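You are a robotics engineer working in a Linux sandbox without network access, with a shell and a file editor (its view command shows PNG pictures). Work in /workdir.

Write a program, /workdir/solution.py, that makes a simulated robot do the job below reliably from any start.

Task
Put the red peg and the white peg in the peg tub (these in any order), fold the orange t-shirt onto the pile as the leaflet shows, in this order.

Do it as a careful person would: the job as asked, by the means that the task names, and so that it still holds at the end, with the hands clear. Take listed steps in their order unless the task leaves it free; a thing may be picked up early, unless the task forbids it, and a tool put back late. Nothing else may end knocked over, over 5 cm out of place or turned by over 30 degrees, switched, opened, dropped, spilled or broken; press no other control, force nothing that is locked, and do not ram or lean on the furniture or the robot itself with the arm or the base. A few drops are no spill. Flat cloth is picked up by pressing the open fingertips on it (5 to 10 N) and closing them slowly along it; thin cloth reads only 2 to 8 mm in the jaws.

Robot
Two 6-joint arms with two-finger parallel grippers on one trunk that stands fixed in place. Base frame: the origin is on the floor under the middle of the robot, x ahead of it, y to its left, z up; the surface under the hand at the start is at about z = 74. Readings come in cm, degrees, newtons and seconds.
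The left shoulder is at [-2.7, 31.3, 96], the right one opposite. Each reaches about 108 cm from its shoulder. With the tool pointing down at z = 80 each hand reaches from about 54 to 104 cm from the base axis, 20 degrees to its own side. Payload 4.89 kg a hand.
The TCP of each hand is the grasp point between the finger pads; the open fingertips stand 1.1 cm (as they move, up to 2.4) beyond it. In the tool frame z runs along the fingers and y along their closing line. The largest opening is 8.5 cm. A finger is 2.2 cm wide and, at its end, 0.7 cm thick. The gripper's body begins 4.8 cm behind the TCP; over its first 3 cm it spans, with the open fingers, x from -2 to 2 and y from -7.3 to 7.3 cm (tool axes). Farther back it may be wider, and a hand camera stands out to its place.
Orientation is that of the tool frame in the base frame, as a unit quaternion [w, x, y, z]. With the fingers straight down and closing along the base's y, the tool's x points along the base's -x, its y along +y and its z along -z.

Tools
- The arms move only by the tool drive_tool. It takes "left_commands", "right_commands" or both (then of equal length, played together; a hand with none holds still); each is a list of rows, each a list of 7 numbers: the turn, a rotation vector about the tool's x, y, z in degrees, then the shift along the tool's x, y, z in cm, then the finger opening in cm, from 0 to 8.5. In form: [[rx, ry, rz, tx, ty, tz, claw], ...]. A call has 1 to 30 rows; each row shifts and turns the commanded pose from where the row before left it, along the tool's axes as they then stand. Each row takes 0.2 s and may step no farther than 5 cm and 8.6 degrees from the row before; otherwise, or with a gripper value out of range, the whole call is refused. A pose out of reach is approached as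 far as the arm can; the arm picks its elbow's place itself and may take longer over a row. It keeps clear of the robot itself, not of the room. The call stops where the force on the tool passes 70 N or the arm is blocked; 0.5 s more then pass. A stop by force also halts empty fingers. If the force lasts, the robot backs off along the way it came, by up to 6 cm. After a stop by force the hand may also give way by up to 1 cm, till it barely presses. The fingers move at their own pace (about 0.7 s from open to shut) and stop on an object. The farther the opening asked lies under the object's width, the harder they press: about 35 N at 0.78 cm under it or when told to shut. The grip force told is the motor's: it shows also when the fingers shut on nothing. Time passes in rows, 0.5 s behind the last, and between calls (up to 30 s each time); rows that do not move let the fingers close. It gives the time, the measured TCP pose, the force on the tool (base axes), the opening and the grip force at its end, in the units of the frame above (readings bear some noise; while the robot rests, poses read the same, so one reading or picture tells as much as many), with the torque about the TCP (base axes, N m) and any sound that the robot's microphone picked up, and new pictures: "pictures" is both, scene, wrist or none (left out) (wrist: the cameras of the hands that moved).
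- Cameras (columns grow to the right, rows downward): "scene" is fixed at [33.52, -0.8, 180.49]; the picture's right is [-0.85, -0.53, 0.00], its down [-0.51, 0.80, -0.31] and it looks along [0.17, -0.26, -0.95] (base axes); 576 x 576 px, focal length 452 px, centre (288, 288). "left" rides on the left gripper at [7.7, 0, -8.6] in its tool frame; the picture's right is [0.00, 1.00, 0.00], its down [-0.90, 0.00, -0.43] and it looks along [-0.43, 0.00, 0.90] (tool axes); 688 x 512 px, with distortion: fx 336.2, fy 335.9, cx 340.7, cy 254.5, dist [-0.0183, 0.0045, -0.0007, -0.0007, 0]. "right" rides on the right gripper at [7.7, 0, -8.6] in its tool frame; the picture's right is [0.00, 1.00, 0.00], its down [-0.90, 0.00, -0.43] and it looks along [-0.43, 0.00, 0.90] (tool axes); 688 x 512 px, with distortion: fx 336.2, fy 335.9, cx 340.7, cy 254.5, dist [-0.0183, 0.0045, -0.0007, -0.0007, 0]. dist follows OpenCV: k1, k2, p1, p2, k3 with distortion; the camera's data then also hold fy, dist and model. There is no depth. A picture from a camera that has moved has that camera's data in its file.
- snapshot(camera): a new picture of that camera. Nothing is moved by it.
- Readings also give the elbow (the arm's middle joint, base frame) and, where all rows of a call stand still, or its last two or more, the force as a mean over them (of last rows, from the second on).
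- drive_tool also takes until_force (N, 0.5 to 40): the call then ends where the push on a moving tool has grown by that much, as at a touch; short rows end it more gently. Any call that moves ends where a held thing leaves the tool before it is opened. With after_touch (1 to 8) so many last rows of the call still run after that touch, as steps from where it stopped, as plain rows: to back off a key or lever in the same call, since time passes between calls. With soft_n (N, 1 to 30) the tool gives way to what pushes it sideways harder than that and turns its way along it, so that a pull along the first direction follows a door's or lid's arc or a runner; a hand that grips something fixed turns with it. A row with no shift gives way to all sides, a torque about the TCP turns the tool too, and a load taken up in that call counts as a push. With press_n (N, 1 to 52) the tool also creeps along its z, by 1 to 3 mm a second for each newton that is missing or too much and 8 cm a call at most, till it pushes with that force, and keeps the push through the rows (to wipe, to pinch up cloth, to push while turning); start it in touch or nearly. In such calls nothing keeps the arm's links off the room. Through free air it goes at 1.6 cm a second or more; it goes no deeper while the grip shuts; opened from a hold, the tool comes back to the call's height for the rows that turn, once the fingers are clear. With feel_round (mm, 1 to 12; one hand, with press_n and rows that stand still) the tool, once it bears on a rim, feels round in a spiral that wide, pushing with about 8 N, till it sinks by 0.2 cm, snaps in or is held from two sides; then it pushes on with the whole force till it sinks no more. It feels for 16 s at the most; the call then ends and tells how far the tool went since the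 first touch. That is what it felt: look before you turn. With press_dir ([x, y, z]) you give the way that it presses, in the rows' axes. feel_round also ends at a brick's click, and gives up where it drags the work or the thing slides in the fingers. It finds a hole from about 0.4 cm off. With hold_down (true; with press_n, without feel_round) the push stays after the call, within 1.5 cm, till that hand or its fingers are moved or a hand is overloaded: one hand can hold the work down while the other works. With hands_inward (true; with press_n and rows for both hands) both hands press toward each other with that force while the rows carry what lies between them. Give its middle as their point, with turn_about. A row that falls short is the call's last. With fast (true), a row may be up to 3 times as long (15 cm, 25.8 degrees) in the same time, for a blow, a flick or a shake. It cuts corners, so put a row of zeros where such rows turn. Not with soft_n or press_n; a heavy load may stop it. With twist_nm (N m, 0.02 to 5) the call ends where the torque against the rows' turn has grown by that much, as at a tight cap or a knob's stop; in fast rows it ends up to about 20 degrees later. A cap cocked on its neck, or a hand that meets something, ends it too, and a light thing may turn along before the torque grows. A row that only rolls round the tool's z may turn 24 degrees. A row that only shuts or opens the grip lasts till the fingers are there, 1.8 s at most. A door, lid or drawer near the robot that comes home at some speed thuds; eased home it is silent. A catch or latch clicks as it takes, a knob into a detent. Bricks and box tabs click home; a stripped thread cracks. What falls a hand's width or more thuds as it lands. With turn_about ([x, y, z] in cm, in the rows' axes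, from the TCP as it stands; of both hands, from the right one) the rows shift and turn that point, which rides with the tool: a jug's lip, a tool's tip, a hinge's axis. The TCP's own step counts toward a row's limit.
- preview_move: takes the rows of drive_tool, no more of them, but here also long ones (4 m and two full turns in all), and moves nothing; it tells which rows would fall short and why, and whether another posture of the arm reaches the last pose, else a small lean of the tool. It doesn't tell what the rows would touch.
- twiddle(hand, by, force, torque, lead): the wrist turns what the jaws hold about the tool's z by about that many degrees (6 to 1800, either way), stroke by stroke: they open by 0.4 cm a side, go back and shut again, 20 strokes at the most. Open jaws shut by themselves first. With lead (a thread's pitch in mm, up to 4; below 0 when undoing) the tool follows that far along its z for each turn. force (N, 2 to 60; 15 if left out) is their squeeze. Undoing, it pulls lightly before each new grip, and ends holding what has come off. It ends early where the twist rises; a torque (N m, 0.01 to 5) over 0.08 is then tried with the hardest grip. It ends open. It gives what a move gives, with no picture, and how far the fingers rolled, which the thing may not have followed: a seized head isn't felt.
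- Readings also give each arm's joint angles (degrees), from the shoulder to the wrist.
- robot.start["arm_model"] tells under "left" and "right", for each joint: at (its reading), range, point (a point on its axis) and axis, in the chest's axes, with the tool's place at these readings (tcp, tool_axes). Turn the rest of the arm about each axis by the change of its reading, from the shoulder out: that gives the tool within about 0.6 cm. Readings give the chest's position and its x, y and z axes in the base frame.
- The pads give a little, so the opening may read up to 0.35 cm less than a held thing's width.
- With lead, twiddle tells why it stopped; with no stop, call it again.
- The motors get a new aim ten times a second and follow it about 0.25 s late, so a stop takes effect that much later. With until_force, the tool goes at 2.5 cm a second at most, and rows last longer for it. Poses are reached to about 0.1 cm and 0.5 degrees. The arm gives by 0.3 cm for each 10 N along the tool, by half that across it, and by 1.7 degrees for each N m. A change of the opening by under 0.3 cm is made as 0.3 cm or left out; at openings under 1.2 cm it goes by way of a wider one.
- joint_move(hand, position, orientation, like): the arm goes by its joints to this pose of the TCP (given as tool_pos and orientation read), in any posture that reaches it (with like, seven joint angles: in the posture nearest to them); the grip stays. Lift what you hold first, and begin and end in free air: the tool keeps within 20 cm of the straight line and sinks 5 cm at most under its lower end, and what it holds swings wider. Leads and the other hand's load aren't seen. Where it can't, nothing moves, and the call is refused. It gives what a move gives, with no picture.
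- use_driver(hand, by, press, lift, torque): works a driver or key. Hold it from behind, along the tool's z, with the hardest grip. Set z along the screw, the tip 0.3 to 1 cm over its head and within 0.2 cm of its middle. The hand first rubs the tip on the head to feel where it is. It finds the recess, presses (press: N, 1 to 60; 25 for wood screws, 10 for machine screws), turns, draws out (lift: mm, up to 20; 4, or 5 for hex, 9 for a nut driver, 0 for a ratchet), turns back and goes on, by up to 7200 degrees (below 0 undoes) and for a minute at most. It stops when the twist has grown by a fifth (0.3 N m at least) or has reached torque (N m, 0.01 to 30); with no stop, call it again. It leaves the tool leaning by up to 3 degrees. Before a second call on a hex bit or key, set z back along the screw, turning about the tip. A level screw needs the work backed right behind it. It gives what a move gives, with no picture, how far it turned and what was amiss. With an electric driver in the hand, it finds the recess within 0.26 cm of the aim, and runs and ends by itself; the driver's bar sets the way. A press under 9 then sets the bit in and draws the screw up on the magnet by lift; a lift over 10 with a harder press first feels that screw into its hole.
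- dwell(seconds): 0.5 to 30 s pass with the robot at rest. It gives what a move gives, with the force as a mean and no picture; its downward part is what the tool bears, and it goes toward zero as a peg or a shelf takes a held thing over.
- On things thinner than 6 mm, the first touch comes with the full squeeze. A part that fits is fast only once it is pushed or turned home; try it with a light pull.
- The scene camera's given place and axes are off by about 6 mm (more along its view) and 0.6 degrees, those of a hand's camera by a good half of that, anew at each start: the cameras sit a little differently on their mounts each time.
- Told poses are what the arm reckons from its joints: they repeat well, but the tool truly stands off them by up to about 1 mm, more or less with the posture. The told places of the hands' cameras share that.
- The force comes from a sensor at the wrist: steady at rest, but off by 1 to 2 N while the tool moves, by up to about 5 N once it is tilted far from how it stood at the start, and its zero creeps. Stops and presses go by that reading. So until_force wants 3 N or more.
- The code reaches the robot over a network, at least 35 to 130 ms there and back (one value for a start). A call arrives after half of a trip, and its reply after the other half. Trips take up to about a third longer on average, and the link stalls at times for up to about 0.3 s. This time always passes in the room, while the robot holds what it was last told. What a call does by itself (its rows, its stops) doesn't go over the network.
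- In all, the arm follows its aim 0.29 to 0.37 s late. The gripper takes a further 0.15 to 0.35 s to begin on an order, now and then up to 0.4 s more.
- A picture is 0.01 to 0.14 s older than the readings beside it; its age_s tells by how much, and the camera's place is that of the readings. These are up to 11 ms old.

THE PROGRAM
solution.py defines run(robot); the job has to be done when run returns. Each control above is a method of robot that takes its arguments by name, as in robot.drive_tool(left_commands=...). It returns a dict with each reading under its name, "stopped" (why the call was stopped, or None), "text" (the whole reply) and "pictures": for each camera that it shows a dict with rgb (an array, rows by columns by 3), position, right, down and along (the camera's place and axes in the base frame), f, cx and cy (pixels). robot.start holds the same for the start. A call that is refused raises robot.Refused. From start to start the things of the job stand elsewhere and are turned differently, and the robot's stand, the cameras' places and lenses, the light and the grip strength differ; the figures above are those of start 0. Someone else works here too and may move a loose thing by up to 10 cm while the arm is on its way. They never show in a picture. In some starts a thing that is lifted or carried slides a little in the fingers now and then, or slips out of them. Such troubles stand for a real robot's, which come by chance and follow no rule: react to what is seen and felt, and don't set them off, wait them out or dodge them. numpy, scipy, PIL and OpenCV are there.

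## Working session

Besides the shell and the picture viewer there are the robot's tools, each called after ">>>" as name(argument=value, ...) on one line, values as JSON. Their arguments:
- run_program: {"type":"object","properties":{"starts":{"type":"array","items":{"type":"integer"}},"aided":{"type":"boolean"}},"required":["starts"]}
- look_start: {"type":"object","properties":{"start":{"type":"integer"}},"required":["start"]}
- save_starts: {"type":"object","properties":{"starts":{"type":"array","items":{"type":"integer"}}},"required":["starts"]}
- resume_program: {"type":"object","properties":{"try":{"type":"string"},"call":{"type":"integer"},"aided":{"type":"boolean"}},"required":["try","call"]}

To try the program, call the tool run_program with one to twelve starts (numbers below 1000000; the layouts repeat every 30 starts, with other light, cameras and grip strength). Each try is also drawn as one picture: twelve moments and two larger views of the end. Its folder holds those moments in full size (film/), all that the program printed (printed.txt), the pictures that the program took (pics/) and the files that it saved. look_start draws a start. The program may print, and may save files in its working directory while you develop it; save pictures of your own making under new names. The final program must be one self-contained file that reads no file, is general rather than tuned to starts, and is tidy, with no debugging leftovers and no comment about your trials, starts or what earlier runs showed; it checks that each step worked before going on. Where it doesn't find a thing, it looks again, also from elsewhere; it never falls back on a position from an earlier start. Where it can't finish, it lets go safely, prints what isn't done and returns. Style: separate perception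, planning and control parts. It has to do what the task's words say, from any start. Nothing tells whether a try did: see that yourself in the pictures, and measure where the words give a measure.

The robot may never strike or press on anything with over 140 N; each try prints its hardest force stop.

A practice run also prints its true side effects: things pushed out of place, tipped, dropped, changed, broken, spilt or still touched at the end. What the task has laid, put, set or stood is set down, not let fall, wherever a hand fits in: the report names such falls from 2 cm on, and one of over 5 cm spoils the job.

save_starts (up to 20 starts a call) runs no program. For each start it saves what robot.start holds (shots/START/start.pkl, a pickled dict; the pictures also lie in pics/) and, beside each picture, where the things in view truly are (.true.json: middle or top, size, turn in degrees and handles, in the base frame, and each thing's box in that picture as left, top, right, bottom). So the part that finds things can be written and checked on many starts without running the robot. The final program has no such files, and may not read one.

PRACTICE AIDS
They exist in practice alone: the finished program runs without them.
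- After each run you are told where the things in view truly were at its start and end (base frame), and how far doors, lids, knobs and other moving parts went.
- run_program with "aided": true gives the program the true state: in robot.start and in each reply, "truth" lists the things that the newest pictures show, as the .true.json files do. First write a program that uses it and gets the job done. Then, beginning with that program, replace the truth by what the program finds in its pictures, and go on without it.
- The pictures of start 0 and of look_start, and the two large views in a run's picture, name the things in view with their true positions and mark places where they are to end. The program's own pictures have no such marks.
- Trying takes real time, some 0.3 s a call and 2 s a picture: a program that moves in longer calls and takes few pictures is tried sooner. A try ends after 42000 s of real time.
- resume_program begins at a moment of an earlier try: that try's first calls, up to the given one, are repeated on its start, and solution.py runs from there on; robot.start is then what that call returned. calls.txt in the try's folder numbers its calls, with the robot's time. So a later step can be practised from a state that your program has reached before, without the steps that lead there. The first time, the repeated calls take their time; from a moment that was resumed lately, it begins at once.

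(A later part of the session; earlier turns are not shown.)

```bash
cd /workdir; cat src/30_routes.py
```

```text
# ---------------------------------------------------------------- planning: routes for the arms

TRAVEL_HEIGHT = 20.0
PITCHES = np.arange(-52, 53, 4.0)
# Leans, outward from the shoulder and across: a moderate one any way, a strong one only outward.
LEANS = np.array([(i + j / 2, j * 0.866) for i, j in product(range(-7, 8), repeat=2)]) * 11.0
LEANS = LEANS[np.linalg.norm(LEANS, axis=1) < np.where(LEANS[:, 0] > 1.7 * np.abs(LEANS[:, 1]), 73, 51)]

Stage = namedtuple('Stage', 'spots cost centres radii steady')
Choice = namedtuple('Choice', 'cost yaw skew keys')
# Where a thing is to be looked for: a disc round a frame's origin, at some height.
Place = namedtuple('Place', 'frame radius height')


@dataclass
class Key:
    """A place that the fingertips pass, turned by so much since the hold; as the cloth is flipped over
    (from 0 to 1), so is the hold's skew. The planner picks the lean: any ('free'), one about the
    closing line ('level') or the wished one ('fixed'), and changes it the less the steadier the key is."""
    point: np.ndarray
    height: float
    turn: float = 0.0
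    flip: float = 0.0
    wish: np.ndarray = (0.0, 0.0)
    mode: str = 'free'
    steady: float = 1.0
    fast: bool = False


@dataclass
class Hold:
    """A place where a hand takes hold, the heading along which it closes, and by how much that may be skewed.
    With a tilt, the finger on the side of that heading stands lower than the other; with a scoop,
    that finger makes all the way as they close."""
    point: np.ndarray
    height: float
    closing: float
    opening: float
    slack: float = 45.0
    tilt: float = 0.0
    scoop: bool = False
    hover: float = 6.0

    def key(self, above, steady):
        return Key(self.point, self.height + above, wish=-self.tilt * towards(self.closing), mode='level', steady=steady)


@dataclass
class Move:
    """One way to do a step: a hold for each hand, the named legs that follow (name: hand: keys),
    where it leaves the thing, and how much less it is liked than the best way."""
    holds: dict
    legs: dict
    result: Place
    penalty: float = 0.0
    senses: tuple = (1, -1)


@dataclass
class Plan:
    """A move with the spots of each hand for each leg, beginning with 'travel' and 'down'."""
    move: Move
    legs: dict
    cost: float


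class Router:
    """Finds yaws and leans that keep both arms in reach, a gap apart and clear of the boxes.
    A hand with nothing to do rests so far outward."""

    def __init__(self, arms, boxes, gap, outward):
        self.arms, self.boxes, self.gap, self.outward = arms, boxes, gap, outward

    def options(self, hand, key, yaw):
        """The spots that serve a key, with their costs and spheres."""
        arm, wish, across = self.arms[hand], np.asarray(key.wish, float), towards(yaw + 90)
        leans = {'fixed': wish[None], 'level': PITCHES[:, None] * towards(yaw) + wish @ across * across,
                 'free': LEANS @ Frame(0, arm.bearing(key.point)).axes}[key.mode]
        spots = np.column_stack([np.tile([*key.point, key.height, yaw], (len(leans), 1)), leans])
        cost, centres, radii = arm.posture(spots, FAST_SPAN if key.fast else EASY_SPAN)
        cost += (np.linalg.norm(leans - wish, axis=1) / 30) ** 2
        bulk, reach = centres[:, :-FINGER_SPHERES], radii[:-FINGER_SPHERES]
        hits = bulk[:, :, 2] < reach + 1.0
        for box in self.boxes:
            hits |= np.hypot(box.distance(bulk[:, :, :2]), np.maximum(0, bulk[:, :, 2] - box.height)) < reach + 0.7
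        fine = np.isfinite(cost) & ~hits.any(1)
        return Stage(spots[fine], cost[fine], centres[fine], radii, key.steady)

    @staticmethod
    def change(before, after):
        leans = (Frame(0, stage.spots[0, 3]).local(stage.spots[:, 4:]) for stage in (before, after))
        return after.steady * (cdist(*leans) / 20) ** 2

    def alone(self, stages):
        """The least cost of one arm's way if the other arm weren't there."""
        if any(len(stage.spots) == 0 for stage in stages):
            return np.inf
        cost = stages[0].cost
        for before, after in zip(stages, stages[1:]):
            cost = (cost[:, None] + self.change(before, after)).min(0) + after.cost
        return cost.min()

    def crowding(self, left, right):
        count = len(left.radii)
        gap = cdist(left.centres.reshape(-1, 3), right.centres.reshape(-1, 3)).reshape(len(left.spots), count, -1, count)
        gap = ((gap - left.radii).min(3) - left.radii[:, None]).min(1)
        return np.where(gap < self.gap, np.inf, (np.maximum(0, self.gap + 3 - gap) / 2) ** 2)

    def together(self, left, right):
        """The cheapest ways of both arms through their stages: the cost and each arm's spots."""
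        cost, trail = np.zeros((1, 1)), []
        for k in range(1, len(left)):
            by_left = cost[:, None, :] + self.change(left[k - 1], left[k])[:, :, None]
            by_right = by_left.min(0)[:, :, None] + self.change(right[k - 1], right[k])[None]
            trail.append((by_left.argmin(0), by_right.argmin(1)))
            cost = by_right.min(1) + left[k].cost[:, None] + right[k].cost + self.crowding(left[k], right[k])
            if not np.isfinite(cost).any():
                return np.inf, None
        i, j = np.unravel_index(cost.argmin(), cost.shape)
        spots = []
        for k in range(len(left) - 1, 0, -1):
            spots.append((left[k].spots[i], right[k].spots[j]))
            from_left, from_right = trail[k - 1]
            j = from_right[i, j]
            i = from_left[i, j]
        return cost.min(), dict(zip(HANDS, np.array(spots[::-1]).transpose(1, 0, 2)))

    def untwist(self, tips, sense):
        """Places that take two hands round each other, from tips till each is on its own side."""
        line = tips[0, :2] - tips[1, :2]
        twist = wrap(heading(line) - self.arms['left'].ahead - 90)
        if abs(twist) > 150 and twist * sense < 0:
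            twist += 360 * sense
        count = int(max(0, abs(twist) - 45) / 18 + 0.99)
        middle, height = tips[:, :2].mean(0), np.maximum(tips[:, 2], TRAVEL_HEIGHT)
        places = [np.column_stack([tips[:, :2], height])] if count or (tips[:, 2] < 13).any() else []
        for k in range(1, count + 1):
            half = towards(heading(line) - np.sign(twist) * 18 * k) * max(np.linalg.norm(line) / 2, min(13, 7 + 1.5 * k))
            places.append(np.column_stack([[middle + half, middle - half], height]))
        return places

    def way(self, start, goal, sense):
        """Places of both hands' fingertips between start and goal."""
        first, last = self.untwist(start, sense), self.untwist(goal, sense)[::-1]
        p, q = ([start] + first)[-1], (last + [goal])[0]
        count = max(2, int(np.linalg.norm(q - p, axis=1).max() / 14) + 1)
        between = [p + (q - p) * k / count for k in range(1, count)]
        for place in between:
            place[:, 2] = np.maximum(place[:, 2], TRAVEL_HEIGHT)
        return np.array(first + between + last)

    def ranked(self, hand, start, way, choices):
        """The five best of one arm's choices, each with its least cost, its own cost and its stages."""
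        first = choices[0].keys[0]
        gone = np.cumsum(np.linalg.norm(np.diff([start[:3], *way, [*first.point, first.height]], axis=0), axis=1) + 3)
        found = []
        for cost, yaw, skew, keys in choices:
            work = [self.options(hand, key, yaw + key.turn - 2 * skew * key.flip) for key in keys]
            if np.isfinite(self.alone(work)):
                yaws = start[3] + (yaw - start[3]) * gone / gone[-1]
                stages = [Stage(start[None], np.zeros(1), None, None, 1.0)]
                stages += [self.options(hand, Key(tip[:2], tip[2], steady=0.5), y) for tip, y in zip(way, yaws)]
                found.append((cost + self.alone(stages + work), cost, stages + work))
        return sorted((entry for entry in found if np.isfinite(entry[0])), key=lambda entry: entry[0])[:5]

    def solve(self, start, choices, names, senses):
        """The cost and the spots for each leg; names tells to which leg each of the choices' keys belongs."""
        best = (np.inf, None)
        here = np.array([start[hand][:3] for hand in HANDS])
        goal = np.array([[*choices[hand][0].keys[0].point, choices[hand][0].keys[0].height] for hand in HANDS])
        for way in {way.tobytes(): way for way in (self.way(here, goal, sense) for sense in senses)}.values():
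            ranked = [self.ranked(hand, start[hand], way[:, k], choices[hand]) for k, hand in enumerate(HANDS)]
            for left, right in sorted(product(*ranked), key=lambda pair: pair[0][0] + pair[1][0])[:10]:
                if left[0] + right[0] > best[0] - 1:
                    break
                cost, spots = self.together(left[2], right[2])
                if cost + left[1] + right[1] < best[0]:
                    labels = np.array(['travel'] * len(way) + names)
                    best = (cost + left[1] + right[1],
                            {name: {hand: spots[hand][labels == name] for hand in HANDS} for name in dict.fromkeys(labels)})
        return best

    @staticmethod
    def staying(spot, count=1):
        return [Choice(0.0, spot[3], 0.0, [Key(spot[:2], spot[2], wish=spot[4:], mode='fixed', steady=0.5)] * count)]

    def travel(self, start, goals):
        """The legs that take the empty hands to goals, and a hand without one to rest; None if there are none."""
        choices = {hand: self.staying(goals.get(hand, self.arms[hand].rest(self.outward))) for hand in HANDS}
        return self.solve(start, choices, ['travel'], (1, -1))[1]

    @staticmethod
    def refined(move):
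        """The legs with keys put into their long stretches, but for those that go at a set pace."""
        last = {hand: hold.key(0, 1) for hand, hold in move.holds.items()}
        legs = {}
        for name, leg in move.legs.items():
            legs[name] = {hand: [] for hand in leg}
            for keys in zip(*leg.values()):
                length = max(np.hypot(np.linalg.norm(key.point - last[hand].point), key.height - last[hand].height)
                             + abs(key.turn - last[hand].turn) / 8 for hand, key in zip(leg, keys))
                count = 1 if keys[0].fast or keys[0].steady >= 30 else int(length / 12) + 1
                for hand, key in zip(leg, keys):
                    lines = {field: np.linspace(getattr(last[hand], field), getattr(key, field), count + 1)
                             for field in ('point', 'height', 'turn', 'flip', 'wish')}
                    legs[name][hand] += [replace(key, **{field: line[k] for field, line in lines.items()})
                                         for k in range(1, count + 1)]
                    last[hand] = key
        return legs

    def plan(self, start, move):
        """A plan for the move, or None."""
        legs = self.refined(move)
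        names = ['travel', 'down'] + [name for name, leg in legs.items() for _ in next(iter(leg.values()))]
        choices = {hand: self.staying(arm.rest(self.outward), len(names)) for hand, arm in self.arms.items()}
        for hand, hold in move.holds.items():
            keys = [hold.key(hold.hover, 0.5), hold.key(0, 30)] + [key for leg in legs.values() for key in leg[hand]]
            bearing, choices[hand] = self.arms[hand].bearing(hold.point), []
            for skew, quarter in product(np.unique(np.linspace(-hold.slack, hold.slack, 7)), (90, -90)):
                roll = wrap(hold.closing + quarter + skew - bearing)
                cost = (5 * skew / max(hold.slack, 30)) ** 2 + (roll / 130) ** 2
                choices[hand].append(Choice(cost, bearing + roll, skew, keys))
        cost, spots = self.solve(start, choices, names, move.senses)
        if spots is None:
            return None
        for name in spots.keys() - {'travel'}:
            spots[name] = {hand: spots[name][hand] for hand in move.holds}
        return Plan(move, spots, cost + move.penalty)

    def best_plan(self, start, moves):
        """The best plan for any of the moves, or None. A move is skipped once an easy plan for a better one is found."""
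        best = None
        for move in sorted(moves, key=lambda move: move.penalty):
            if best is None or best.cost > move.penalty + 8:
                plan = self.plan(start, move)
                if plan and (best is None or plan.cost < best.cost):
                    best = plan
        return best

    def viewpoints(self, hands, centre, radius, height):
        """Hands and spots from which the hand's camera sees a disc over its fingers, the steepest first."""
        for lean, hand in product((-10, 0, 8, 16, 24, 32, 40), hands):
            yaw = self.arms[hand].bearing(centre)
            spot = np.array([0, 0, 0, yaw, *(lean * towards(yaw))])
            tcp, turn = tool_poses(spot)
            slant = np.radians(lean + 10.5)
            away = max(24, radius * (2.5 * np.cos(slant) + np.sin(slant)))
            camera = np.append(centre - away * np.sin(slant) * towards(yaw), height + away * np.cos(slant))
            spot[:3] = camera - turn[0] @ HAND_CAMERA - tcp[0]
            spot[2] = max(spot[2], 14)
            if self.arms[hand].posture(spot)[0][0] < 1:
                yield hand, spot
```

```bash
cd /workdir; cat src/35_moves.py
```

```text
# ---------------------------------------------------------------- planning: the moves of the job
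# Each function yields the ways to do one step. A hold on cloth leaves the point under its inner finger
# between the fingertips, so that is the point which a fold takes to its mirror image.

PEG_OPENING, PEG_CARRY = 4.2, 7.5
SLEEVE_SPAN, HEM_SPAN = 41.0, 28.0
# The hands' way in a swing, from their farthest place, with heights: a short one, and one with a backswing.
SHORT_SWING = [(-26, 46), (-13, 41), (0, 37), (0, 47), (0, 36), (0, 22), (-3, 10)]
LONG_SWING = [(0, 44), (-12, 41), (-24, 41), (-24, 48), (-12, 41), (0, 36), (0, 45), (0, 33), (0, 19), (-3, 9)]
LEAST_FLAP, MOST_BULGE = 4.0, 1.2


def peg_moves(peg, floor, tub, slot):
    """Takes a peg to one side of the tub (slot: 1 or -1) and lowers it."""
    hold = Hold(peg.origin, floor + 0.25, peg.angle + 90, PEG_OPENING, slack=0, hover=7)
    place = tub.frame.outer([0, 1.5 * slot])
    for hand, skew, tilt in product(HANDS, (0, 25, -25), (0, 14)):
        turn = wrap(tub.frame.angle + skew - peg.angle, 180)
        keys = [Key(point, height, by, wish=(tilt, 0), mode='level', steady=steady) for point, height, by, steady in
                ((peg.origin, PEG_CARRY, 0, 25), (place, PEG_CARRY, turn, 25), (place, 1.2, turn, 30))]
        yield Move({hand: hold}, {'carry': {hand: keys[:2]}, 'lower': {hand: keys[2:]}},
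                   Place(Frame(place, 0), 5, TUB_FLOOR), (abs(skew) + tilt) / 4)


def abreast(line, span, path, turn, **how):
    """Keys for both hands, a span apart across a frame's first axis; path: places along it, with heights."""
    return {hand: [Key(line.outer([along, SIDE[hand] * span / 2]), height, turn, **how) for along, height in path]
            for hand in HANDS}


def inner_point(hold):
    return hold.point - hold.opening / 2 * towards(hold.closing)


def sleeve_holds(points):
    ends = sleeve_ends(points)
    across = heading(ends[0] - ends[1])
    grips = [end + 2.7 * unit(points[np.linalg.norm(points - end, axis=1) < 4].mean(0) - end) for end in ends]
    return {hand: Hold(grip, 1.0, across + 90, 4.0, slack=90, hover=13) for hand, grip in zip(HANDS, grips)}, across


def sleeve_moves(points, middle):
    """Lifts the heap by the sleeves that stick out of it, spreads them and lays it with the hem nearest."""
    holds, across = sleeve_holds(points)
    turn = wrap(90 - across)
    for end, aside in ((24, 0), (20, 0), (20, 2), (17, 2)):
        line = Frame(np.array([0, middle - aside]), 0)
        lift = abreast(line, 34, [(end - 14, 38)], turn)
        for hand, hold in holds.items():
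            lift[hand].insert(0, Key(hold.point + 2 * SIDE[hand] * towards(across), 14))
        lay = abreast(line, SLEEVE_SPAN, [(4, 36), (5.5, 29), (0.75 * end + 1.5, 14.5)], turn)
        for hand, keys in abreast(line, SLEEVE_SPAN - 2 * aside, [(end, 1.5)], turn).items():
            lay[hand] += keys
        spread = abreast(line, SLEEVE_SPAN + 4, [(end - 14, 38)], turn, steady=30)
        yield Move(holds, {'lift': lift, 'spread': spread, 'lay': lay}, Place(line.moved([end - 6, 0]), 26, 0.8),
                   24 - end + 2 * aside)


def fetch_moves(points, middle):
    """Drags the heap by one sleeve to where both hands reach it well."""
    holds, _ = sleeve_holds(points)
    goal = np.array([13, middle - 3])
    for hand in HANDS:
        hold = holds['right']
        keys = [Key(hold.point, 5), Key(hold.point + goal - points.mean(0), 5),
                Key(hold.point + goal - points.mean(0), 1.5)]
        yield Move({hand: hold}, {'lay': {hand: keys}}, Place(Frame(goal, 0), 20, 0.8))


def hem_moves(points, middle, hem):
    """Lifts the shirt by the corners of its hem, swings it out and draws it back flat, with the hem at a = hem."""
    corners = [extreme(points, (-1, 0.7 * SIDE[hand])) for hand in HANDS]
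    edge = Frame(0, heading(corners[0] - corners[1]) - 90)
    holds = {hand: Hold(np.maximum(corner + edge.outer([0.9, -1.4 * SIDE[hand]]), [1.8, -np.inf]), 0.7,
                        edge.angle + 180, 2.2) for hand, corner in zip(HANDS, corners)}
    line, turn = Frame(np.array([0, middle]), 0), -wrap(edge.angle)
    for far, path, penalty in ((25, SHORT_SWING, 0), (23, SHORT_SWING, 5), (20, LONG_SWING, 8), (18, LONG_SWING, 18),
                               (16, LONG_SWING, 40)):
        ahead = line.moved([far, 0])
        lift = abreast(line, HEM_SPAN, [(12, 44)], turn)
        for hand, hold in holds.items():
            lift[hand].insert(0, Key(hold.point + edge.outer([5, 0]), 14))
        legs = {'lift': lift, 'back': abreast(ahead, HEM_SPAN, path[:1], turn),
                'swing': abreast(ahead, HEM_SPAN, path[1:], turn, steady=100, fast=True),
                'lay': abreast(line, HEM_SPAN, [((far - 3 + hem) / 2, 5), (hem + 1, 1.2)], turn)}
        yield Move(holds, legs, Place(line.moved([hem + 20, 0]), 28, 0.4), penalty)


def flap_keys(crease, start, goal, high, end, pull=0.0):
    """Keys that take a held point over a crease, given as a frame on it that heads the way of the fold.
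    With a pull, the cloth is first dragged so far the other way, and the crease with it."""
    start, goal = start - [pull, 0], goal - [pull, 0]
    lean = -25 * towards(crease.angle)
    keys = []
    if pull:
        keys += [Key(crease.outer(start + [pull + 1.5, 0]), 5, wish=-lean / 3, steady=2),
                 Key(crease.outer(start + [0.69 * high - 1 - V.get('more', 2.4) * (abs(wrap(crease.angle)) > 45), 0]), 1.25 * high, steady=2)]
    for angle in np.radians([50, 90, 130, 180][bool(pull):]):
        part = (1 - np.cos(angle)) / 2
        keys.append(Key(crease.outer(start + part * (goal - start)), 0.8 + part * (end - 0.8) + high * np.sin(angle),
                        0, part, -lean * np.cos(angle), steady=2))
    return keys


def wiped(keys, way):
    """For each hand, the key at which the opened fingers have stroked the end of the cloth flat."""
    return {hand: [replace(keys[hand][-1], point=keys[hand][-1].point + way, steady=30)] for hand in keys}


def flap_places(shirt, side, half_width):
    """Where a flap that still lies out can be taken: lists of places at the sleeve and at the hem, the best first."""
    tip = extreme(shirt.points[shirt.points[:, 0] > 20], (0, side))[0]
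    hem = np.clip(extreme(shirt.points, (-1, 0.7 * side))[0], 0, 4) + 2.2
    stations = {'sleeve': [tip - back for back in V.get('places', (0, 3, 6, 10)) if tip - back > 18], 'hem': [hem]}
    places = {part: [np.array([along, side * edge]) for along, edge in zip(alongs, shirt.edge(side, alongs))
                     if edge > half_width + LEAST_FLAP] for part, alongs in stations.items()}
    return {part: group for part, group in places.items() if group}


def side_moves(shirt, side, half_width, body, pull, alone=True):
    """Folds one side and its sleeve in; body is half the width of the flat shirt. A hand alone does one part."""
    groups = flap_places(shirt, side, half_width)
    crease = Frame(shirt.frame.outer([0, side * half_width]), shirt.frame.angle - 90 * side)
    choices = [(list(groups), 0)]
    if len(groups) > 1 and alone:
        choices += [([V.get('first', 'sleeve')], 60), (['hem'], 200)]
    for (parts, penalty), order in product(choices, (HANDS, HANDS[::-1])):
        drawn = pull if len(parts) > 1 else 0
        for places in product(*(enumerate(groups[part]) for part in parts)):
            holds, keys = {}, {}
            for hand, part, (_, place) in zip(order, parts, places):
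                holds[hand] = Hold(shirt.frame.outer(place - [0, 0.8 * side]), 0.7, crease.angle + 180, 3.4, tilt=5)
                start = crease.local(inner_point(holds[hand]))
                flat = start if part == 'sleeve' else crease.local(shirt.frame.outer([2.2, side * (body - 2.5)]))
                goal = flat * [-1, 1] + [-0.4 if len(parts) > 1 else V.get('over', (1.0, 0.6))[part == 'hem'], 0]
                keys[hand] = flap_keys(crease, start, goal, max(6 if drawn else 2.5, -0.62 * start[0]),
                                       2.0 if part == 'sleeve' else 1.6, drawn)
            yield Move(holds, {'lay': keys, 'wipe': wiped(keys, 3 * towards(crease.angle))},
                       Place(shirt.middle.moved(-drawn * towards(crease.angle)), 27, 0.5),
                       penalty + 12 * sum(rank for rank, _ in places))


def bulge(shirt, side, half_width):
    """Where a folded side stands out most beyond its crease, and by how much."""
    stations = np.arange(1, shirt.length - 4)
    over = np.convolve(np.nan_to_num(shirt.edge(side, stations) - half_width), np.ones(5) / 5, 'valid')
    return float(np.average(stations[2:-2], weights=np.exp(8 * (over - over.max())))), float(over.max())


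def tuck_moves(shirt, side, half_width):
    """Draws the top layer of a flap inward where its crease bulges."""
    along, over = bulge(shirt, side, half_width)
    way = towards(shirt.frame.angle - 90 * side)
    hold = Hold(shirt.frame.outer([along, side * (half_width + over - 2.0)]), 1.2, heading(-way), 2.6, slack=30)
    keys = [Key(hold.point + over * way, 2.4, steady=10), Key(hold.point + (2 * over - 0.3) * way, 1.2, steady=10)]
    for hand in HANDS:
        yield Move({hand: hold}, {'lay': {hand: keys}, 'wipe': wiped({hand: keys}, 2 * way)}, Place(shirt.middle, 27, 0.5))


def hem_up_moves(shirt, length, goal):
    """Folds the hem up to the collar, so that the packet is so long, and draws its fold to a = goal.
    The hem is laid a little to the right, since turning the packet over shifts it."""
    crease = Frame(shirt.frame.outer([shirt.length - length, 0]), shirt.frame.angle)
    wanted, way = max(0.0, crease.origin[0] - goal), towards(crease.angle)
    holds = {}
    for hand in HANDS:
        place = shirt.frame.outer(shirt.corner(SIDE[hand]) + [0.8, -2.0 * SIDE[hand]])
        holds[hand] = Hold(np.maximum(place, [0.3, -np.inf]), 1.0, crease.angle + 180, 3.4, slack=30, tilt=5,
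                           scoop=V.get('upscoop', 1))
    starts = {hand: crease.local(inner_point(hold)) for hand, hold in holds.items()}
    for pull in (wanted, 0.7 * wanted, 0):
        keys = {hand: flap_keys(crease, start, start * [-1, 1] - [0.5, V.get('pre', 1.3)], 9 + 0.35 * pull, 2.6, pull)
                for hand, start in starts.items()}
        yield Move(holds, {'lay': keys, 'wipe': wiped(keys, 3.5 * way)},
                   Place(crease.moved((length / 2 - pull) * way), 18, 1.2), 2 * (wanted - pull))


def edge_hold(packet, facing, station, floor, skew=0.0):
    """A hold astride the edge of the packet that faces some way, at a station along it from the packet's middle."""
    frame = Frame(packet.middle.origin, packet.frame.angle + facing)
    edge = extents(frame.local(packet.frame.outer(packet.points)), 1, [station])[1, 0]
    opening, tilt = V.get('open', 4.6) / np.cos(np.radians(skew)), V.get('tilt', 14) - abs(skew) / 5
    inner = frame.outer([edge - V.get('inset', 3.2), station])
    return Hold(inner + opening / 2 * towards(frame.angle + skew), floor + 0.6 + (opening / 2 + 0.7) * np.sin(np.radians(tilt)),
                frame.angle + skew, opening, slack=10, tilt=tilt, scoop=V.get('scoop', 0))


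def page_keys(packet, hold, skew, goal, floor, lean, s):
    """Keys that turn the packet over about its right edge and draw it on till its middle is at the goal."""
    along, grip = packet.middle.local(inner_point(hold))
    grip *= s
    radius, turn = grip + packet.width / 2, wrap(goal.angle - packet.frame.angle)
    home, path, apex = packet.middle, [], V.get('apex', 15)
    at = lambda frame, across: frame.outer([along, s * across])
    if s < 0:
        home = goal.moved(-(packet.width + 4) * towards(goal.angle + 90))
        path += [(at(packet.middle, grip), 5, 0, 0), (at(packet.middle, grip + 4), floor + 3.5, 0, 0),
                 (at(home, grip - 2.5), floor + 3.5, turn, 0.1)]
    hinge = max(s * goal.local(at(home, grip - radius))[1], radius - grip + 1)
    path += [(at(home, grip - radius * (1 - np.cos(angle))), 1 + (apex - 1) * np.sin(angle), turn * (s < 0), flip)
             for angle, flip in zip(np.radians([35, 65, 90]), (0.2, 0.35, 0.5))][s < 0:]
    path += [(at(goal, hinge), apex, turn, 0.5), (at(goal, hinge - 0.42 * radius), apex - 1, turn, 0.65),
             (at(goal, 4.5 - grip), floor + 6.5, turn, 0.9), (at(goal, -grip), floor + 1.9, turn, 1)]
    left = s * towards(goal.angle + 90)
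    return [Key(point, height, by - 2 * skew * flip, flip,
                (flip * (hold.tilt + lean) - hold.tilt) * towards(hold.closing + by - 2 * skew * flip),
                *(('free', 8) if skew and flip <= 0.5 else ('level', 25)))
            for point, height, by, flip in path]


def turn_moves(packet, pile):
    """Turns the packet over like a page, by its left edge, and draws it onto the pile or, if out of reach, toward it."""
    s = V.get('side', 1)
    left = s * towards(pile.frame.angle + 90)
    near, far = packet.length / 2 - 3, 6 - packet.length / 2
    grips = [({first: (near, 0), second: (far, 0)}, 0) for first, second in (HANDS, HANDS[::-1])]
    if s > 0:
        grips += [({'left': (near, 0), 'right': (far + 0.5, skew)}, -skew / 2) for skew in (-25, -45)]
    grips += [({hand: (packet.length / 2 - 8, 0)}, 200) for hand in HANDS]
    for (grip, penalty), (short, lean) in product(grips, ((0, 5), (0, -15), (0, -30), (8, -20), (14, -38))):
        goal = pile.frame.moved((short - V.get('beyond', 1.2)) * left)
        holds = {hand: edge_hold(packet, 90 * s, s * station, 0, skew) for hand, (station, skew) in grip.items()}
        keys = {hand: page_keys(packet, holds[hand], grip[hand][1], goal, pile.height, lean if hand == 'left' else 5, s)
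                for hand in grip}
        yield Move(holds, {'lay': keys, 'wipe': wiped(keys, (-1 if short else -4) * left)}, Place(goal, 18, pile.height + 1.3),
                   penalty + 0.7 * (5 - lean) + (30 + short) * (short > 0))


def misfit(packet, pile):
    """How far a corner of the packet would move at most in being squared on the pile."""
    corners = np.array([[1, 1], [1, -1], [-1, -1], [-1, 1]]) * pile.half
    return float(np.linalg.norm(packet.middle.outer(corners) - pile.frame.outer(corners), axis=1).max())


def shift_moves(packet, pile):
    """Draws the packet square onto the pile, by the edge that leads the way."""
    facing = 90 * round(heading(packet.middle.local(pile.frame.origin)) / 90)
    stations = np.array([packet.length / 2 - 3, 6 - packet.length / 2]) * np.sign(facing) if facing % 180 else (6, -6)
    grips = [(dict(zip(order, stations)), 0) for order in (HANDS, HANDS[::-1])]
    for grip, penalty in grips + [({hand: np.mean(stations) / 2}, 40) for hand in HANDS]:
        holds = {hand: edge_hold(packet, facing, station, pile.height) for hand, station in grip.items()}
        turn, keys = wrap(pile.frame.angle - packet.frame.angle), {}
        for hand, hold in holds.items():
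            goal = pile.frame.outer(packet.middle.local(inner_point(hold))) + 0.6 * towards(hold.closing)
            keys[hand] = [Key(point, pile.height + height, by, wish=-lean * towards(hold.closing), mode='level', steady=25)
                          for point, height, by, lean in (((3 * hold.point + goal) / 4, 2.6, turn / 4, 20), (goal, 1.7, turn, 20))]
        yield Move(holds, {'lay': keys, 'wipe': wiped(keys, 4 * towards(pile.frame.angle + facing))},
                   Place(pile.frame, 18, pile.height + 1.3), penalty)


def faults(packet, pile):
    """In what the packet on the pile isn't neat."""
    points = pile.frame.local(packet.frame.outer(packet.points))
    low, high = points.min(0), points.max(0)
    checks = {'its size is not that of the pile': np.abs(high - low - 2 * pile.half).max() > 2.5,
              'its edges are off those of the pile': np.abs([low + pile.half, high - pile.half]).max() > 2.5,
              'it is not square': len(points) * PIXEL ** 2 < 0.8 * np.prod(high - low)}
    return [fault for fault, found in checks.items() if found]
```

```bash
cd /workdir; cat src/40_control.py
```

```text
# ---------------------------------------------------------------- control: the hands

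# The rows of a pinch: the share of the tool's way that each makes, and the part of the opening that it leaves.
PINCH = [(0, 1.0)] * 3 + [(0.07, 0.75), (0.22, 0.5), (0.25, 0.25), (0.25, 0.0), (0.21, 0.0), (0, 0.0)]


class Hands:
    """Drives the arms through spots and takes pictures, in the work frame."""

    def __init__(self, robot):
        self.robot = robot
        self.reading = robot.start
        self.frame = Frame(np.zeros(2), 0.0)
        self.yaw = dict.fromkeys(HANDS, 0.0)
        self.opening = {hand: min(8.5, robot.start[hand + '_width']) for hand in HANDS}

    def set_frame(self, frame):
        self.yaw = {hand: yaw + self.frame.angle - frame.angle for hand, yaw in self.yaw.items()}
        self.frame = frame

    def pose(self, hand):
        w, x, y, z = self.reading[hand + '_orientation']
        turn = Rotation.from_euler('z', -self.frame.angle, degrees=True) * Rotation.from_quat([x, y, z, w])
        return self.frame.place(self.reading[hand + '_tool_pos']), turn.as_matrix()

    def spots(self, hands=HANDS):
        return {hand: spot_of(*self.pose(hand), self.yaw[hand]) for hand in hands}

    def width(self, hand):
        return self.reading[hand + '_width']

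    def steps(self, tracks, step, turn):
        """The tracks cut into steps that fit a row, the same number for each hand."""
        last, cut = self.spots(tracks), {hand: [] for hand in tracks}
        for goals in zip(*tracks.values()):
            for count in range(1, 200):
                lines = [np.linspace(last[hand], goal, count + 1) for hand, goal in zip(tracks, goals)]
                if all(np.linalg.norm(np.diff(p, axis=0), axis=1).max() <= step
                       and Rotation.from_matrix(t[:-1].transpose(0, 2, 1) @ t[1:]).magnitude().max() <= np.radians(turn)
                       for p, t in map(tool_poses, lines)):
                    break
            for hand, line in zip(tracks, lines):
                cut[hand] += list(line[1:])
                last[hand] = line[-1]
        return cut

    def rows(self, hand, spots, opening):
        position, turn = self.pose(hand)
        rows = []
        for p, t in zip(*tool_poses(np.array(spots))):
            spin = Rotation.from_matrix(turn.T @ t).as_rotvec(degrees=True)
            rows.append([*map(float, spin), *map(float, turn.T @ (p - position)), float(opening)])
            position, turn = p, t
        return rows

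    def can_follow(self, legs):
        """Whether the robot's own preview finds the legs in reach."""
        tracks = {hand: [spot] for hand, spot in self.spots().items()}
        for leg in legs.values():
            count = len(next(iter(leg.values())))
            for hand, track in tracks.items():
                track += list(leg[hand]) if hand in leg else track[-1:] * count
        chosen = np.unique(np.linspace(len(tracks['left']) - 1, 1, 30).round().astype(int))
        rows = {hand + '_commands': self.rows(hand, np.array(track)[chosen], self.opening[hand])
                for hand, track in tracks.items()}
        try:
            text = self.robot.preview_move(**rows)['text']
        except self.robot.Refused:
            return True
        shortfalls = re.findall(r'short by ([\d.]+) cm and ([\d.]+) degrees', text)
        return all(float(cm) < 0.8 and float(degrees) < 4 for cm, degrees in shortfalls)

    def drive(self, rows, **how):
        try:
            self.reading = self.robot.drive_tool(**{hand + '_commands': rows[hand] for hand in rows}, **how)
        except self.robot.Refused as refusal:
            raise Trouble(f'a move was refused: {refusal}') from None
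        for hand in rows:
            self.opening[hand] = rows[hand][-1][6]
        return self.reading['stopped']

    def follow(self, tracks, opening=None, step=4.9, rest=0, **how):
        """Goes through the spots. Tells whether it ended on a touch that was asked for."""
        cut = self.steps(tracks, *((14.9, 25.5) if how.get('fast') else (step, 8.5)))
        rows = {}
        for hand, spots in cut.items():
            spots += spots[-1:] * rest
            rows[hand] = self.rows(hand, spots, (opening or {}).get(hand, self.opening[hand]))
        count = len(next(iter(rows.values())))
        for first in range(0, count, 30):
            stopped = self.drive({hand: rows[hand][first:first + 30] for hand in rows}, **how)
            for hand, spots in cut.items():
                near = spots[(first + min(count, first + 30)) // 2 if stopped else min(count, first + 30) - 1]
                self.yaw[hand] = spot_of(*self.pose(hand), near[3])[3]
            if stopped and 'until_force' in how and 'as much as was asked' in stopped:
                return True
            if stopped:
                raise Trouble(f'a move was stopped: {stopped}')
        for hand, spot in self.spots(cut).items():
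            if np.linalg.norm((spot - cut[hand][-1])[:3]) > 2.0:
                raise Trouble(f'the {hand} hand fell short')
        return False

    def grip(self, openings):
        """Rows that only move the fingers; openings: hand: one opening for each row."""
        if self.drive({hand: [[0.0] * 6 + [float(w)] for w in openings[hand]] for hand in openings}):
            raise Trouble(f'the grip was stopped: {self.reading["stopped"]}')

    def pinch(self, holds):
        """Presses the open fingertips on the cloth and closes them along it. Tells whether each hand has some."""
        rows = {}
        for hand, hold in holds.items():
            slope = np.sin(np.radians(hold.tilt)) * UP
            way = -self.pose(hand)[1].T @ (np.append(hold.scoop * towards(hold.closing), 0) + slope) * hold.opening / 2
            rows[hand] = [[0.0] * 3 + list(map(float, way * share)) + [hold.opening * left] for share, left in PINCH]
        if self.drive(rows, press_n=7):
            raise Trouble(f'the pinch was stopped: {self.reading["stopped"]}')
        return all(self.width(hand) > 0.08 for hand in holds)

    def let_go(self, hands, opening, rise):
        self.grip({hand: [opening] * 2 for hand in hands})
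        self.follow({hand: [spot + [0, 0, rise, 0, 0, 0]] for hand, spot in self.spots(hands).items()})

    def retrace(self, legs):
        """Goes back to where the legs begin, from the spot of theirs that is nearest."""
        tracks = {hand: np.concatenate([leg[hand] for leg in legs]) for hand in legs[0]}
        off = sum(np.linalg.norm(tracks[hand][:, :3] - spot[:3], axis=1) for hand, spot in self.spots(tracks).items())
        self.follow({hand: track[max(0, off.argmin() - 1)::-1] for hand, track in tracks.items()}, step=3.5)

    def picture(self, camera):
        """A new picture, with its camera's place and axes in the work frame."""
        picture = dict(self.robot.snapshot(camera=camera)['pictures'][camera])
        picture.update({axis: self.frame.direction(picture[axis]) for axis in ('right', 'down', 'along')},
                       position=self.frame.place(picture['position']), on_hand=camera in HANDS)
        return picture
```

```bash
cd /workdir; cat src/50_job.py
```

```text
# ---------------------------------------------------------------- control: the job

# The gap between the arms and how far outward an idle one rests, tried in this order.
CAUTION = ((2.5, 40), (4.0, 15), (5.5, 65))
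LEAFLET = Box(Frame(np.array([70., 25.]), 0), np.array([15., 32.]), 27)
PACE = {'lift': {}, 'back': {'step': 3, 'rest': 4}, 'swing': {'fast': True}, 'lay': {'step': 3.5},
        'wipe': {'step': 1.5}}


class Job:
    def __init__(self, robot):
        self.hands = Hands(robot)
        self.arms = {hand: Arm(hand, self.hands.frame) for hand in HANDS}
        self.boxes = {}
        self.pile_place = self.place = self.middle = None

    # ---- moving and looking

    def checked(self, search, legs_of):
        """What search finds with the least caution that the robot's preview accepts, else the first it finds."""
        first = None
        for gap, outward in CAUTION:
            found = search(Router(self.arms, list(self.boxes.values()), gap, outward), self.hands.spots())
            if found and self.hands.can_follow(legs_of(found)):
                return found
            first = first or found
            if not first and outward == CAUTION[1][1]:
                break
        return first

    def go(self, goals):
        """Takes the empty hands to goals, or to rest. Tells whether there was a way."""
        legs = self.checked(lambda router, start: router.travel(start, goals), lambda legs: legs)
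        if legs:
            self.hands.follow(legs['travel'], opening=dict.fromkeys(goals, 8.5))
        return bool(legs)

    def approach(self, moves):
        """Plans the best of the moves and takes the hands over its holds."""
        moves = list(moves)
        plan = self.checked(lambda router, start: router.best_plan(start, moves), lambda plan: plan.legs)
        if plan is None:
            raise Trouble('it is out of reach')
        self.hands.follow(plan.legs['travel'], opening={hand: hold.opening for hand, hold in plan.move.holds.items()})
        return plan

    def view(self, centre, radius, height, hands=HANDS):
        """A picture of a disc by a hand's camera, or None."""
        hands = sorted(hands, key=lambda hand: self.arms[hand].distance(centre))
        for hand, spot in Router(self.arms, [], *CAUTION[0]).viewpoints(hands, np.asarray(centre), radius, height):
            if self.go({hand: spot}):
                return self.hands.picture(hand)
        return None

    def look(self, name, find, centre, radius, height=0.0, hands=HANDS):
        """What find makes of a picture of a disc; failing that, of pictures from farther off and from either side."""
        for wider, eyes in ((0, hands), (6, hands[:1]), (6, hands[-1:]), (14, hands)):
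            picture = self.view(centre, radius + wider, height, eyes)
            found = None if picture is None else find(picture)
            if found is not None:
                return found
        raise Trouble(f'the {name} was not found')

    @staticmethod
    def repeat(name, look, done, act, tries):
        """Looks and acts in turn till the step is seen to be done, or so many times; gives what was seen last."""
        TAG[0] = name
        seen = look()
        for _ in range(tries):
            if done(seen):
                break
            try:
                act(seen)
            except Trouble as trouble:
                print(f'{name}: {trouble}')
            seen = look()
        return seen

    def until(self, name, look, done, act, tries):
        """The same for a step without which the job can't go on."""
        seen = self.repeat(name, look, done, act, tries)
        if not done(seen):
            raise Trouble(f'{name} did not work')
        return seen

    # ---- the table

    def set_frame(self, inner):
        """Works from now on in a frame that is given in the present one."""
        frame = Frame(self.hands.frame.outer(inner.origin), self.hands.frame.angle + inner.angle)
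        self.pile_place = inner.local(self.pile_place)
        self.place = self.place._replace(frame=Frame(inner.local(self.place.frame.origin), 0))
        self.hands.set_frame(frame)
        self.arms = {hand: Arm(hand, frame) for hand in HANDS}

    def survey(self):
        for outward in (40, 65, 15):
            self.go({hand: arm.rest(outward) for hand, arm in self.arms.items()})
            layout = find_layout(self.hands.picture('scene'))
            if layout:
                break
        else:
            raise Trouble('the pile and the shirt were not found')
        self.pile_place, heap, frame = layout
        self.place = Place(Frame(heap, 0), 20, 0.8)
        self.set_frame(frame)
        self.boxes = {'leaflet': LEAFLET, 'heap': Box(self.place.frame, np.array([3.5, 3.5]), 10)}
        about = self.pile_place[0] + np.array([-4.5, 4.5])
        self.set_frame(self.look('edge of the table',
                                 lambda picture: table_frame(picture, self.pile_place, 0, 4, about), (8, 5), 26))
        self.see_pile()

    def see_pile(self):
        pile = self.look('pile', lambda picture: find_pile(picture, self.pile_place), self.pile_place, 16, PILE_HEIGHT)
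        self.boxes['pile'], self.pile_place = pile, pile.frame.origin
        return pile

    def see_tub(self):
        """The tub, and the colours of the pegs that are in it."""
        def find(picture):
            tub = find_tub(picture, near)
            return tub and (tub, [colour for colour in PEGS if peg_in_tub(picture, colour, tub)])

        if 'tub' in self.boxes:
            near = self.boxes['tub'].frame.origin
        else:
            near = self.pile_place + [22, 0]
            near = self.look('tub', find, near, 22, TUB_HEIGHT)[0].frame.origin
        self.boxes['tub'], pegs = self.look('tub', find, near, 11, TUB_HEIGHT)
        return self.boxes['tub'], pegs

    # ---- the pegs

    def see_peg(self, colour):
        """A peg's frame and the height of what it lies on: the pile or, if it has left that, the table."""
        pile, tub = self.boxes['pile'], self.boxes['tub']
        round_pile = [pile.frame.outer(place) for place in ((16, 0), (0, 14), (0, -14), (16, 16), (16, -16))]
        for centre, radius in [(pile.frame.origin, 13), *((place, 15) for place in round_pile), (pile.frame.origin, 18)]:
            picture = self.view(centre, radius, PILE_HEIGHT)
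            for floor in (PILE_HEIGHT, 0.0) if picture else ():
                peg = find_peg(picture, colour, centre, radius, floor)
                if peg and (pile.distance(peg.origin) == 0) == (floor > 0) and tub.distance(peg.origin) > 0:
                    return peg, floor
        raise Trouble(f'the {colour} peg was not found')

    def move_peg(self, colour, tub):
        peg, floor = self.see_peg(colour)
        plan = self.approach(peg_moves(peg, floor, tub, PEGS[colour]))
        (hand,), legs = plan.move.holds, plan.legs
        opening = PEG_OPENING
        try:
            self.hands.follow(legs['down'], until_force=5)
            there = find_peg(self.hands.picture(hand), colour, peg.origin, 1.5, floor, peg.angle + np.array([-8, 0, 8]))
            if there is None or self.hands.spots()[hand][2] > floor + 1.0:
                raise Trouble('the peg is not between the fingers')
            self.hands.grip({hand: [0.8] * 3})
            if not 1.1 < self.hands.width(hand) < 2.3:
                raise Trouble('the fingers did not get the peg')
            self.carry_peg(hand, legs, tub)
            opening = self.hands.width(hand) + 0.9
        finally:
            self.hands.let_go([hand], opening, 9)

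    def carry_peg(self, hand, legs, tub):
        """Lowers the peg into the tub; if the tub isn't there any more, back to where it was taken."""
        self.hands.follow(legs['carry'])
        shift = tub_shift(self.hands.picture(hand), tub)
        if shift is None or np.linalg.norm(shift) < 2:
            self.hands.follow(legs['lower'], until_force=5)
            if self.hands.spots()[hand][2] < 2.8:
                return
        self.hands.follow({hand: legs['carry'][hand][::-1]})
        self.hands.follow(legs['down'], until_force=5)
        raise Trouble('the way into the tub is not free')

    def stow_pegs(self):
        def move_next(seen):
            tub, stowed = seen
            self.move_peg(next(colour for colour in PEGS if colour not in stowed), tub)

        self.until('stowing the pegs', self.see_tub, lambda seen: len(seen[1]) == len(PEGS), move_next, 9)

    # ---- the shirt

    def see_shirt(self, hands=HANDS):
        """The points that the shirt covers."""
        frame, radius, height = self.place
        return self.look('shirt', lambda picture: find_shirt(picture, frame.origin, height), frame.origin, radius,
                         height, hands)

    def measure(self, straight, guide=None):
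        return Outline(self.see_shirt(), self.place.frame.angle, straight, guide)

    def handle(self, moves):
        """Pinches the cloth, does the best of the moves and lets go; after trouble, where it took hold."""
        plan = self.approach(moves)
        holds, legs = plan.move.holds, {name: leg for name, leg in plan.legs.items() if name != 'travel'}
        self.hands.follow(legs['down'], step=3.1)
        try:
            if not self.hands.pinch(holds):
                raise Trouble('the fingers did not get the cloth')
            for name in plan.move.legs:
                if name == 'spread':
                    self.spread(legs)
                else:
                    if name == 'wipe':
                        self.hands.grip({hand: [2.5] * 2 for hand in holds})
                    self.hands.follow(legs[name], **PACE[name])
            self.place = plan.move.result
        except Trouble:
            self.hands.retrace(list(legs.values()))
            raise
        finally:
            self.hands.let_go(holds, 3.6, 7)

    def spread(self, legs):
        """Parts the hands till the cloth is taut, and makes them keep a little less than that span."""
        self.hands.follow(legs['spread'], until_force=3.5)
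        spots = self.hands.spots()
        more = min(2.0, spots['left'][1] - spots['right'][1] - 1 - SLEEVE_SPAN)
        legs['lay'] = {hand: legs['lay'][hand] + [0, SIDE[hand] * more / 2, 0, 0, 0, 0] for hand in HANDS}

    def open_heap(self):
        def see():
            if 'heap' not in self.boxes:
                return self.see_shirt()
            return common(*(self.see_shirt((hand,)) for hand in HANDS))

        def lift(points):
            self.boxes['heap'] = replace(self.boxes.get('heap', heap), frame=Frame(points.mean(0), 0))
            self.handle([*sleeve_moves(points, self.middle),
                         *(replace(move, penalty=60) for move in fetch_moves(points, self.middle))])
            del self.boxes['heap']

        heap = self.boxes['heap']
        self.until('spreading the sleeves', see, lambda points: np.ptp(points[:, 1]) > 35, lift, 4)
        self.boxes.pop('heap', None)

    def lay_flat(self):
        def is_flat(points):
            try:
                return Outline(points, 0, 22.5).lies_open()
            except Trouble:
                return False

        reach = min(arm.distance((36, self.middle + 10)) for arm in self.arms.values())
        hem = np.interp(reach, [100, 108], [3.5, 2.2])
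        points = self.until('laying the shirt flat', self.see_shirt, is_flat,
                            lambda points: self.handle(hem_moves(points, self.middle, hem)), 3)
        return Outline(points, 0, 22.5)

    def fold_side(self, side, half_width, body, guide, pull=0.0):
        """Folds one side in, going by the other side, which lies so far to the left of the middle line."""
        def see():
            return self.measure(22.5, guide)

        self.until('folding a side in', see, lambda shirt: not flap_places(shirt, side, half_width),
                   lambda shirt: self.handle(side_moves(shirt, side, half_width, body, pull)), 4)
        return self.repeat('tucking a side in', see, lambda shirt: bulge(shirt, side, half_width)[1] < V.get('bulge', MOST_BULGE),
                           lambda shirt: self.handle(tuck_moves(shirt, side, half_width)), 2)

    def fold_sides(self, shirt):
        """The right side first; if the left one is out of reach of both hands, the shirt is drawn over in that fold."""
        half_width, body = self.boxes['pile'].half[1] - 0.25, shirt.width / 2
        router = Router(self.arms, list(self.boxes.values()), *CAUTION[0])
        plan = router.best_plan(self.hands.spots(), side_moves(shirt, 1, half_width, body, 0, alone=False))
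        room = shirt.frame.origin[1] - half_width - self.left_of_things() - V.get('gap', 2.5)
        pull = room if room > 3 and (plan is None or plan.cost > 30 or V.get('pull')) else 0
        shirt = self.fold_side(-1, half_width, body, body, pull)
        folded = np.nanmedian(shirt.edge(-1, np.arange(3, 22.5)))
        self.fold_side(1, np.clip(2 * half_width - folded, half_width - 0.9, half_width + 0.4), body, -folded)

    def left_of_things(self):
        return max(self.boxes['pile'].corners[:, 1].max(), self.boxes['tub'].corners[:, 1].max() - 1.8)

    def fold_hem(self):
        pile = self.boxes['pile']
        length, goal = 2 * pile.half[0] - V.get('short', 0.7), pile.frame.origin[0] - pile.half[0] + 1
        self.until('folding the hem up', lambda: self.measure(35), lambda shirt: shirt.length < length + 5,
                   lambda shirt: self.handle(hem_up_moves(shirt, length, goal)), 3)

    def see_packet(self):
        """The outline of the folded shirt, and whether it lies face up."""
        frame, radius, height = self.place
        points, face_up = self.look('shirt', lambda picture: find_packet(picture, frame.origin, height), frame.origin,
                                    radius, height)
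        return Outline(points, frame.angle, 19), face_up

    def stack(self):
        pile = self.see_pile()
        self.until('turning the shirt over', self.see_packet, lambda seen: seen[1],
                   lambda seen: self.handle(turn_moves(seen[0], pile)), 3)
        packet = self.repeat('squaring the shirt', lambda: self.see_packet()[0], lambda packet: misfit(packet, pile) < V.get('misfit', 1.8),
                             lambda packet: self.handle(shift_moves(packet, pile)), V.get('shifts', 2))
        if faults(packet, pile):
            raise Trouble('the shirt is folded, but ' + ' and '.join(faults(packet, pile)))

    def fold_shirt(self):
        self.see_pile()
        self.middle = max(self.left_of_things() + 24.8, self.arms['left'].base[1] - V.get('mid', 64))
        self.open_heap()
        self.fold_sides(self.lay_flat())
        self.fold_hem()
        self.stack()


PEGS = {'white': -1, 'red': 1}


def run(robot):
    job = Job(robot)
    to_do = {'put the pegs in the tub': job.stow_pegs, 'fold the shirt onto the pile': job.fold_shirt}
    try:
        job.survey()
        for name, step in list(to_do.items()):
            step()
            del to_do[name]
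    except Trouble as trouble:
        print(f'Not done: {"; ".join(to_do)} ({trouble}).')
    try:
        job.go({})
    except Trouble as trouble:
        print(f'The hands could not be drawn back ({trouble}).')
```

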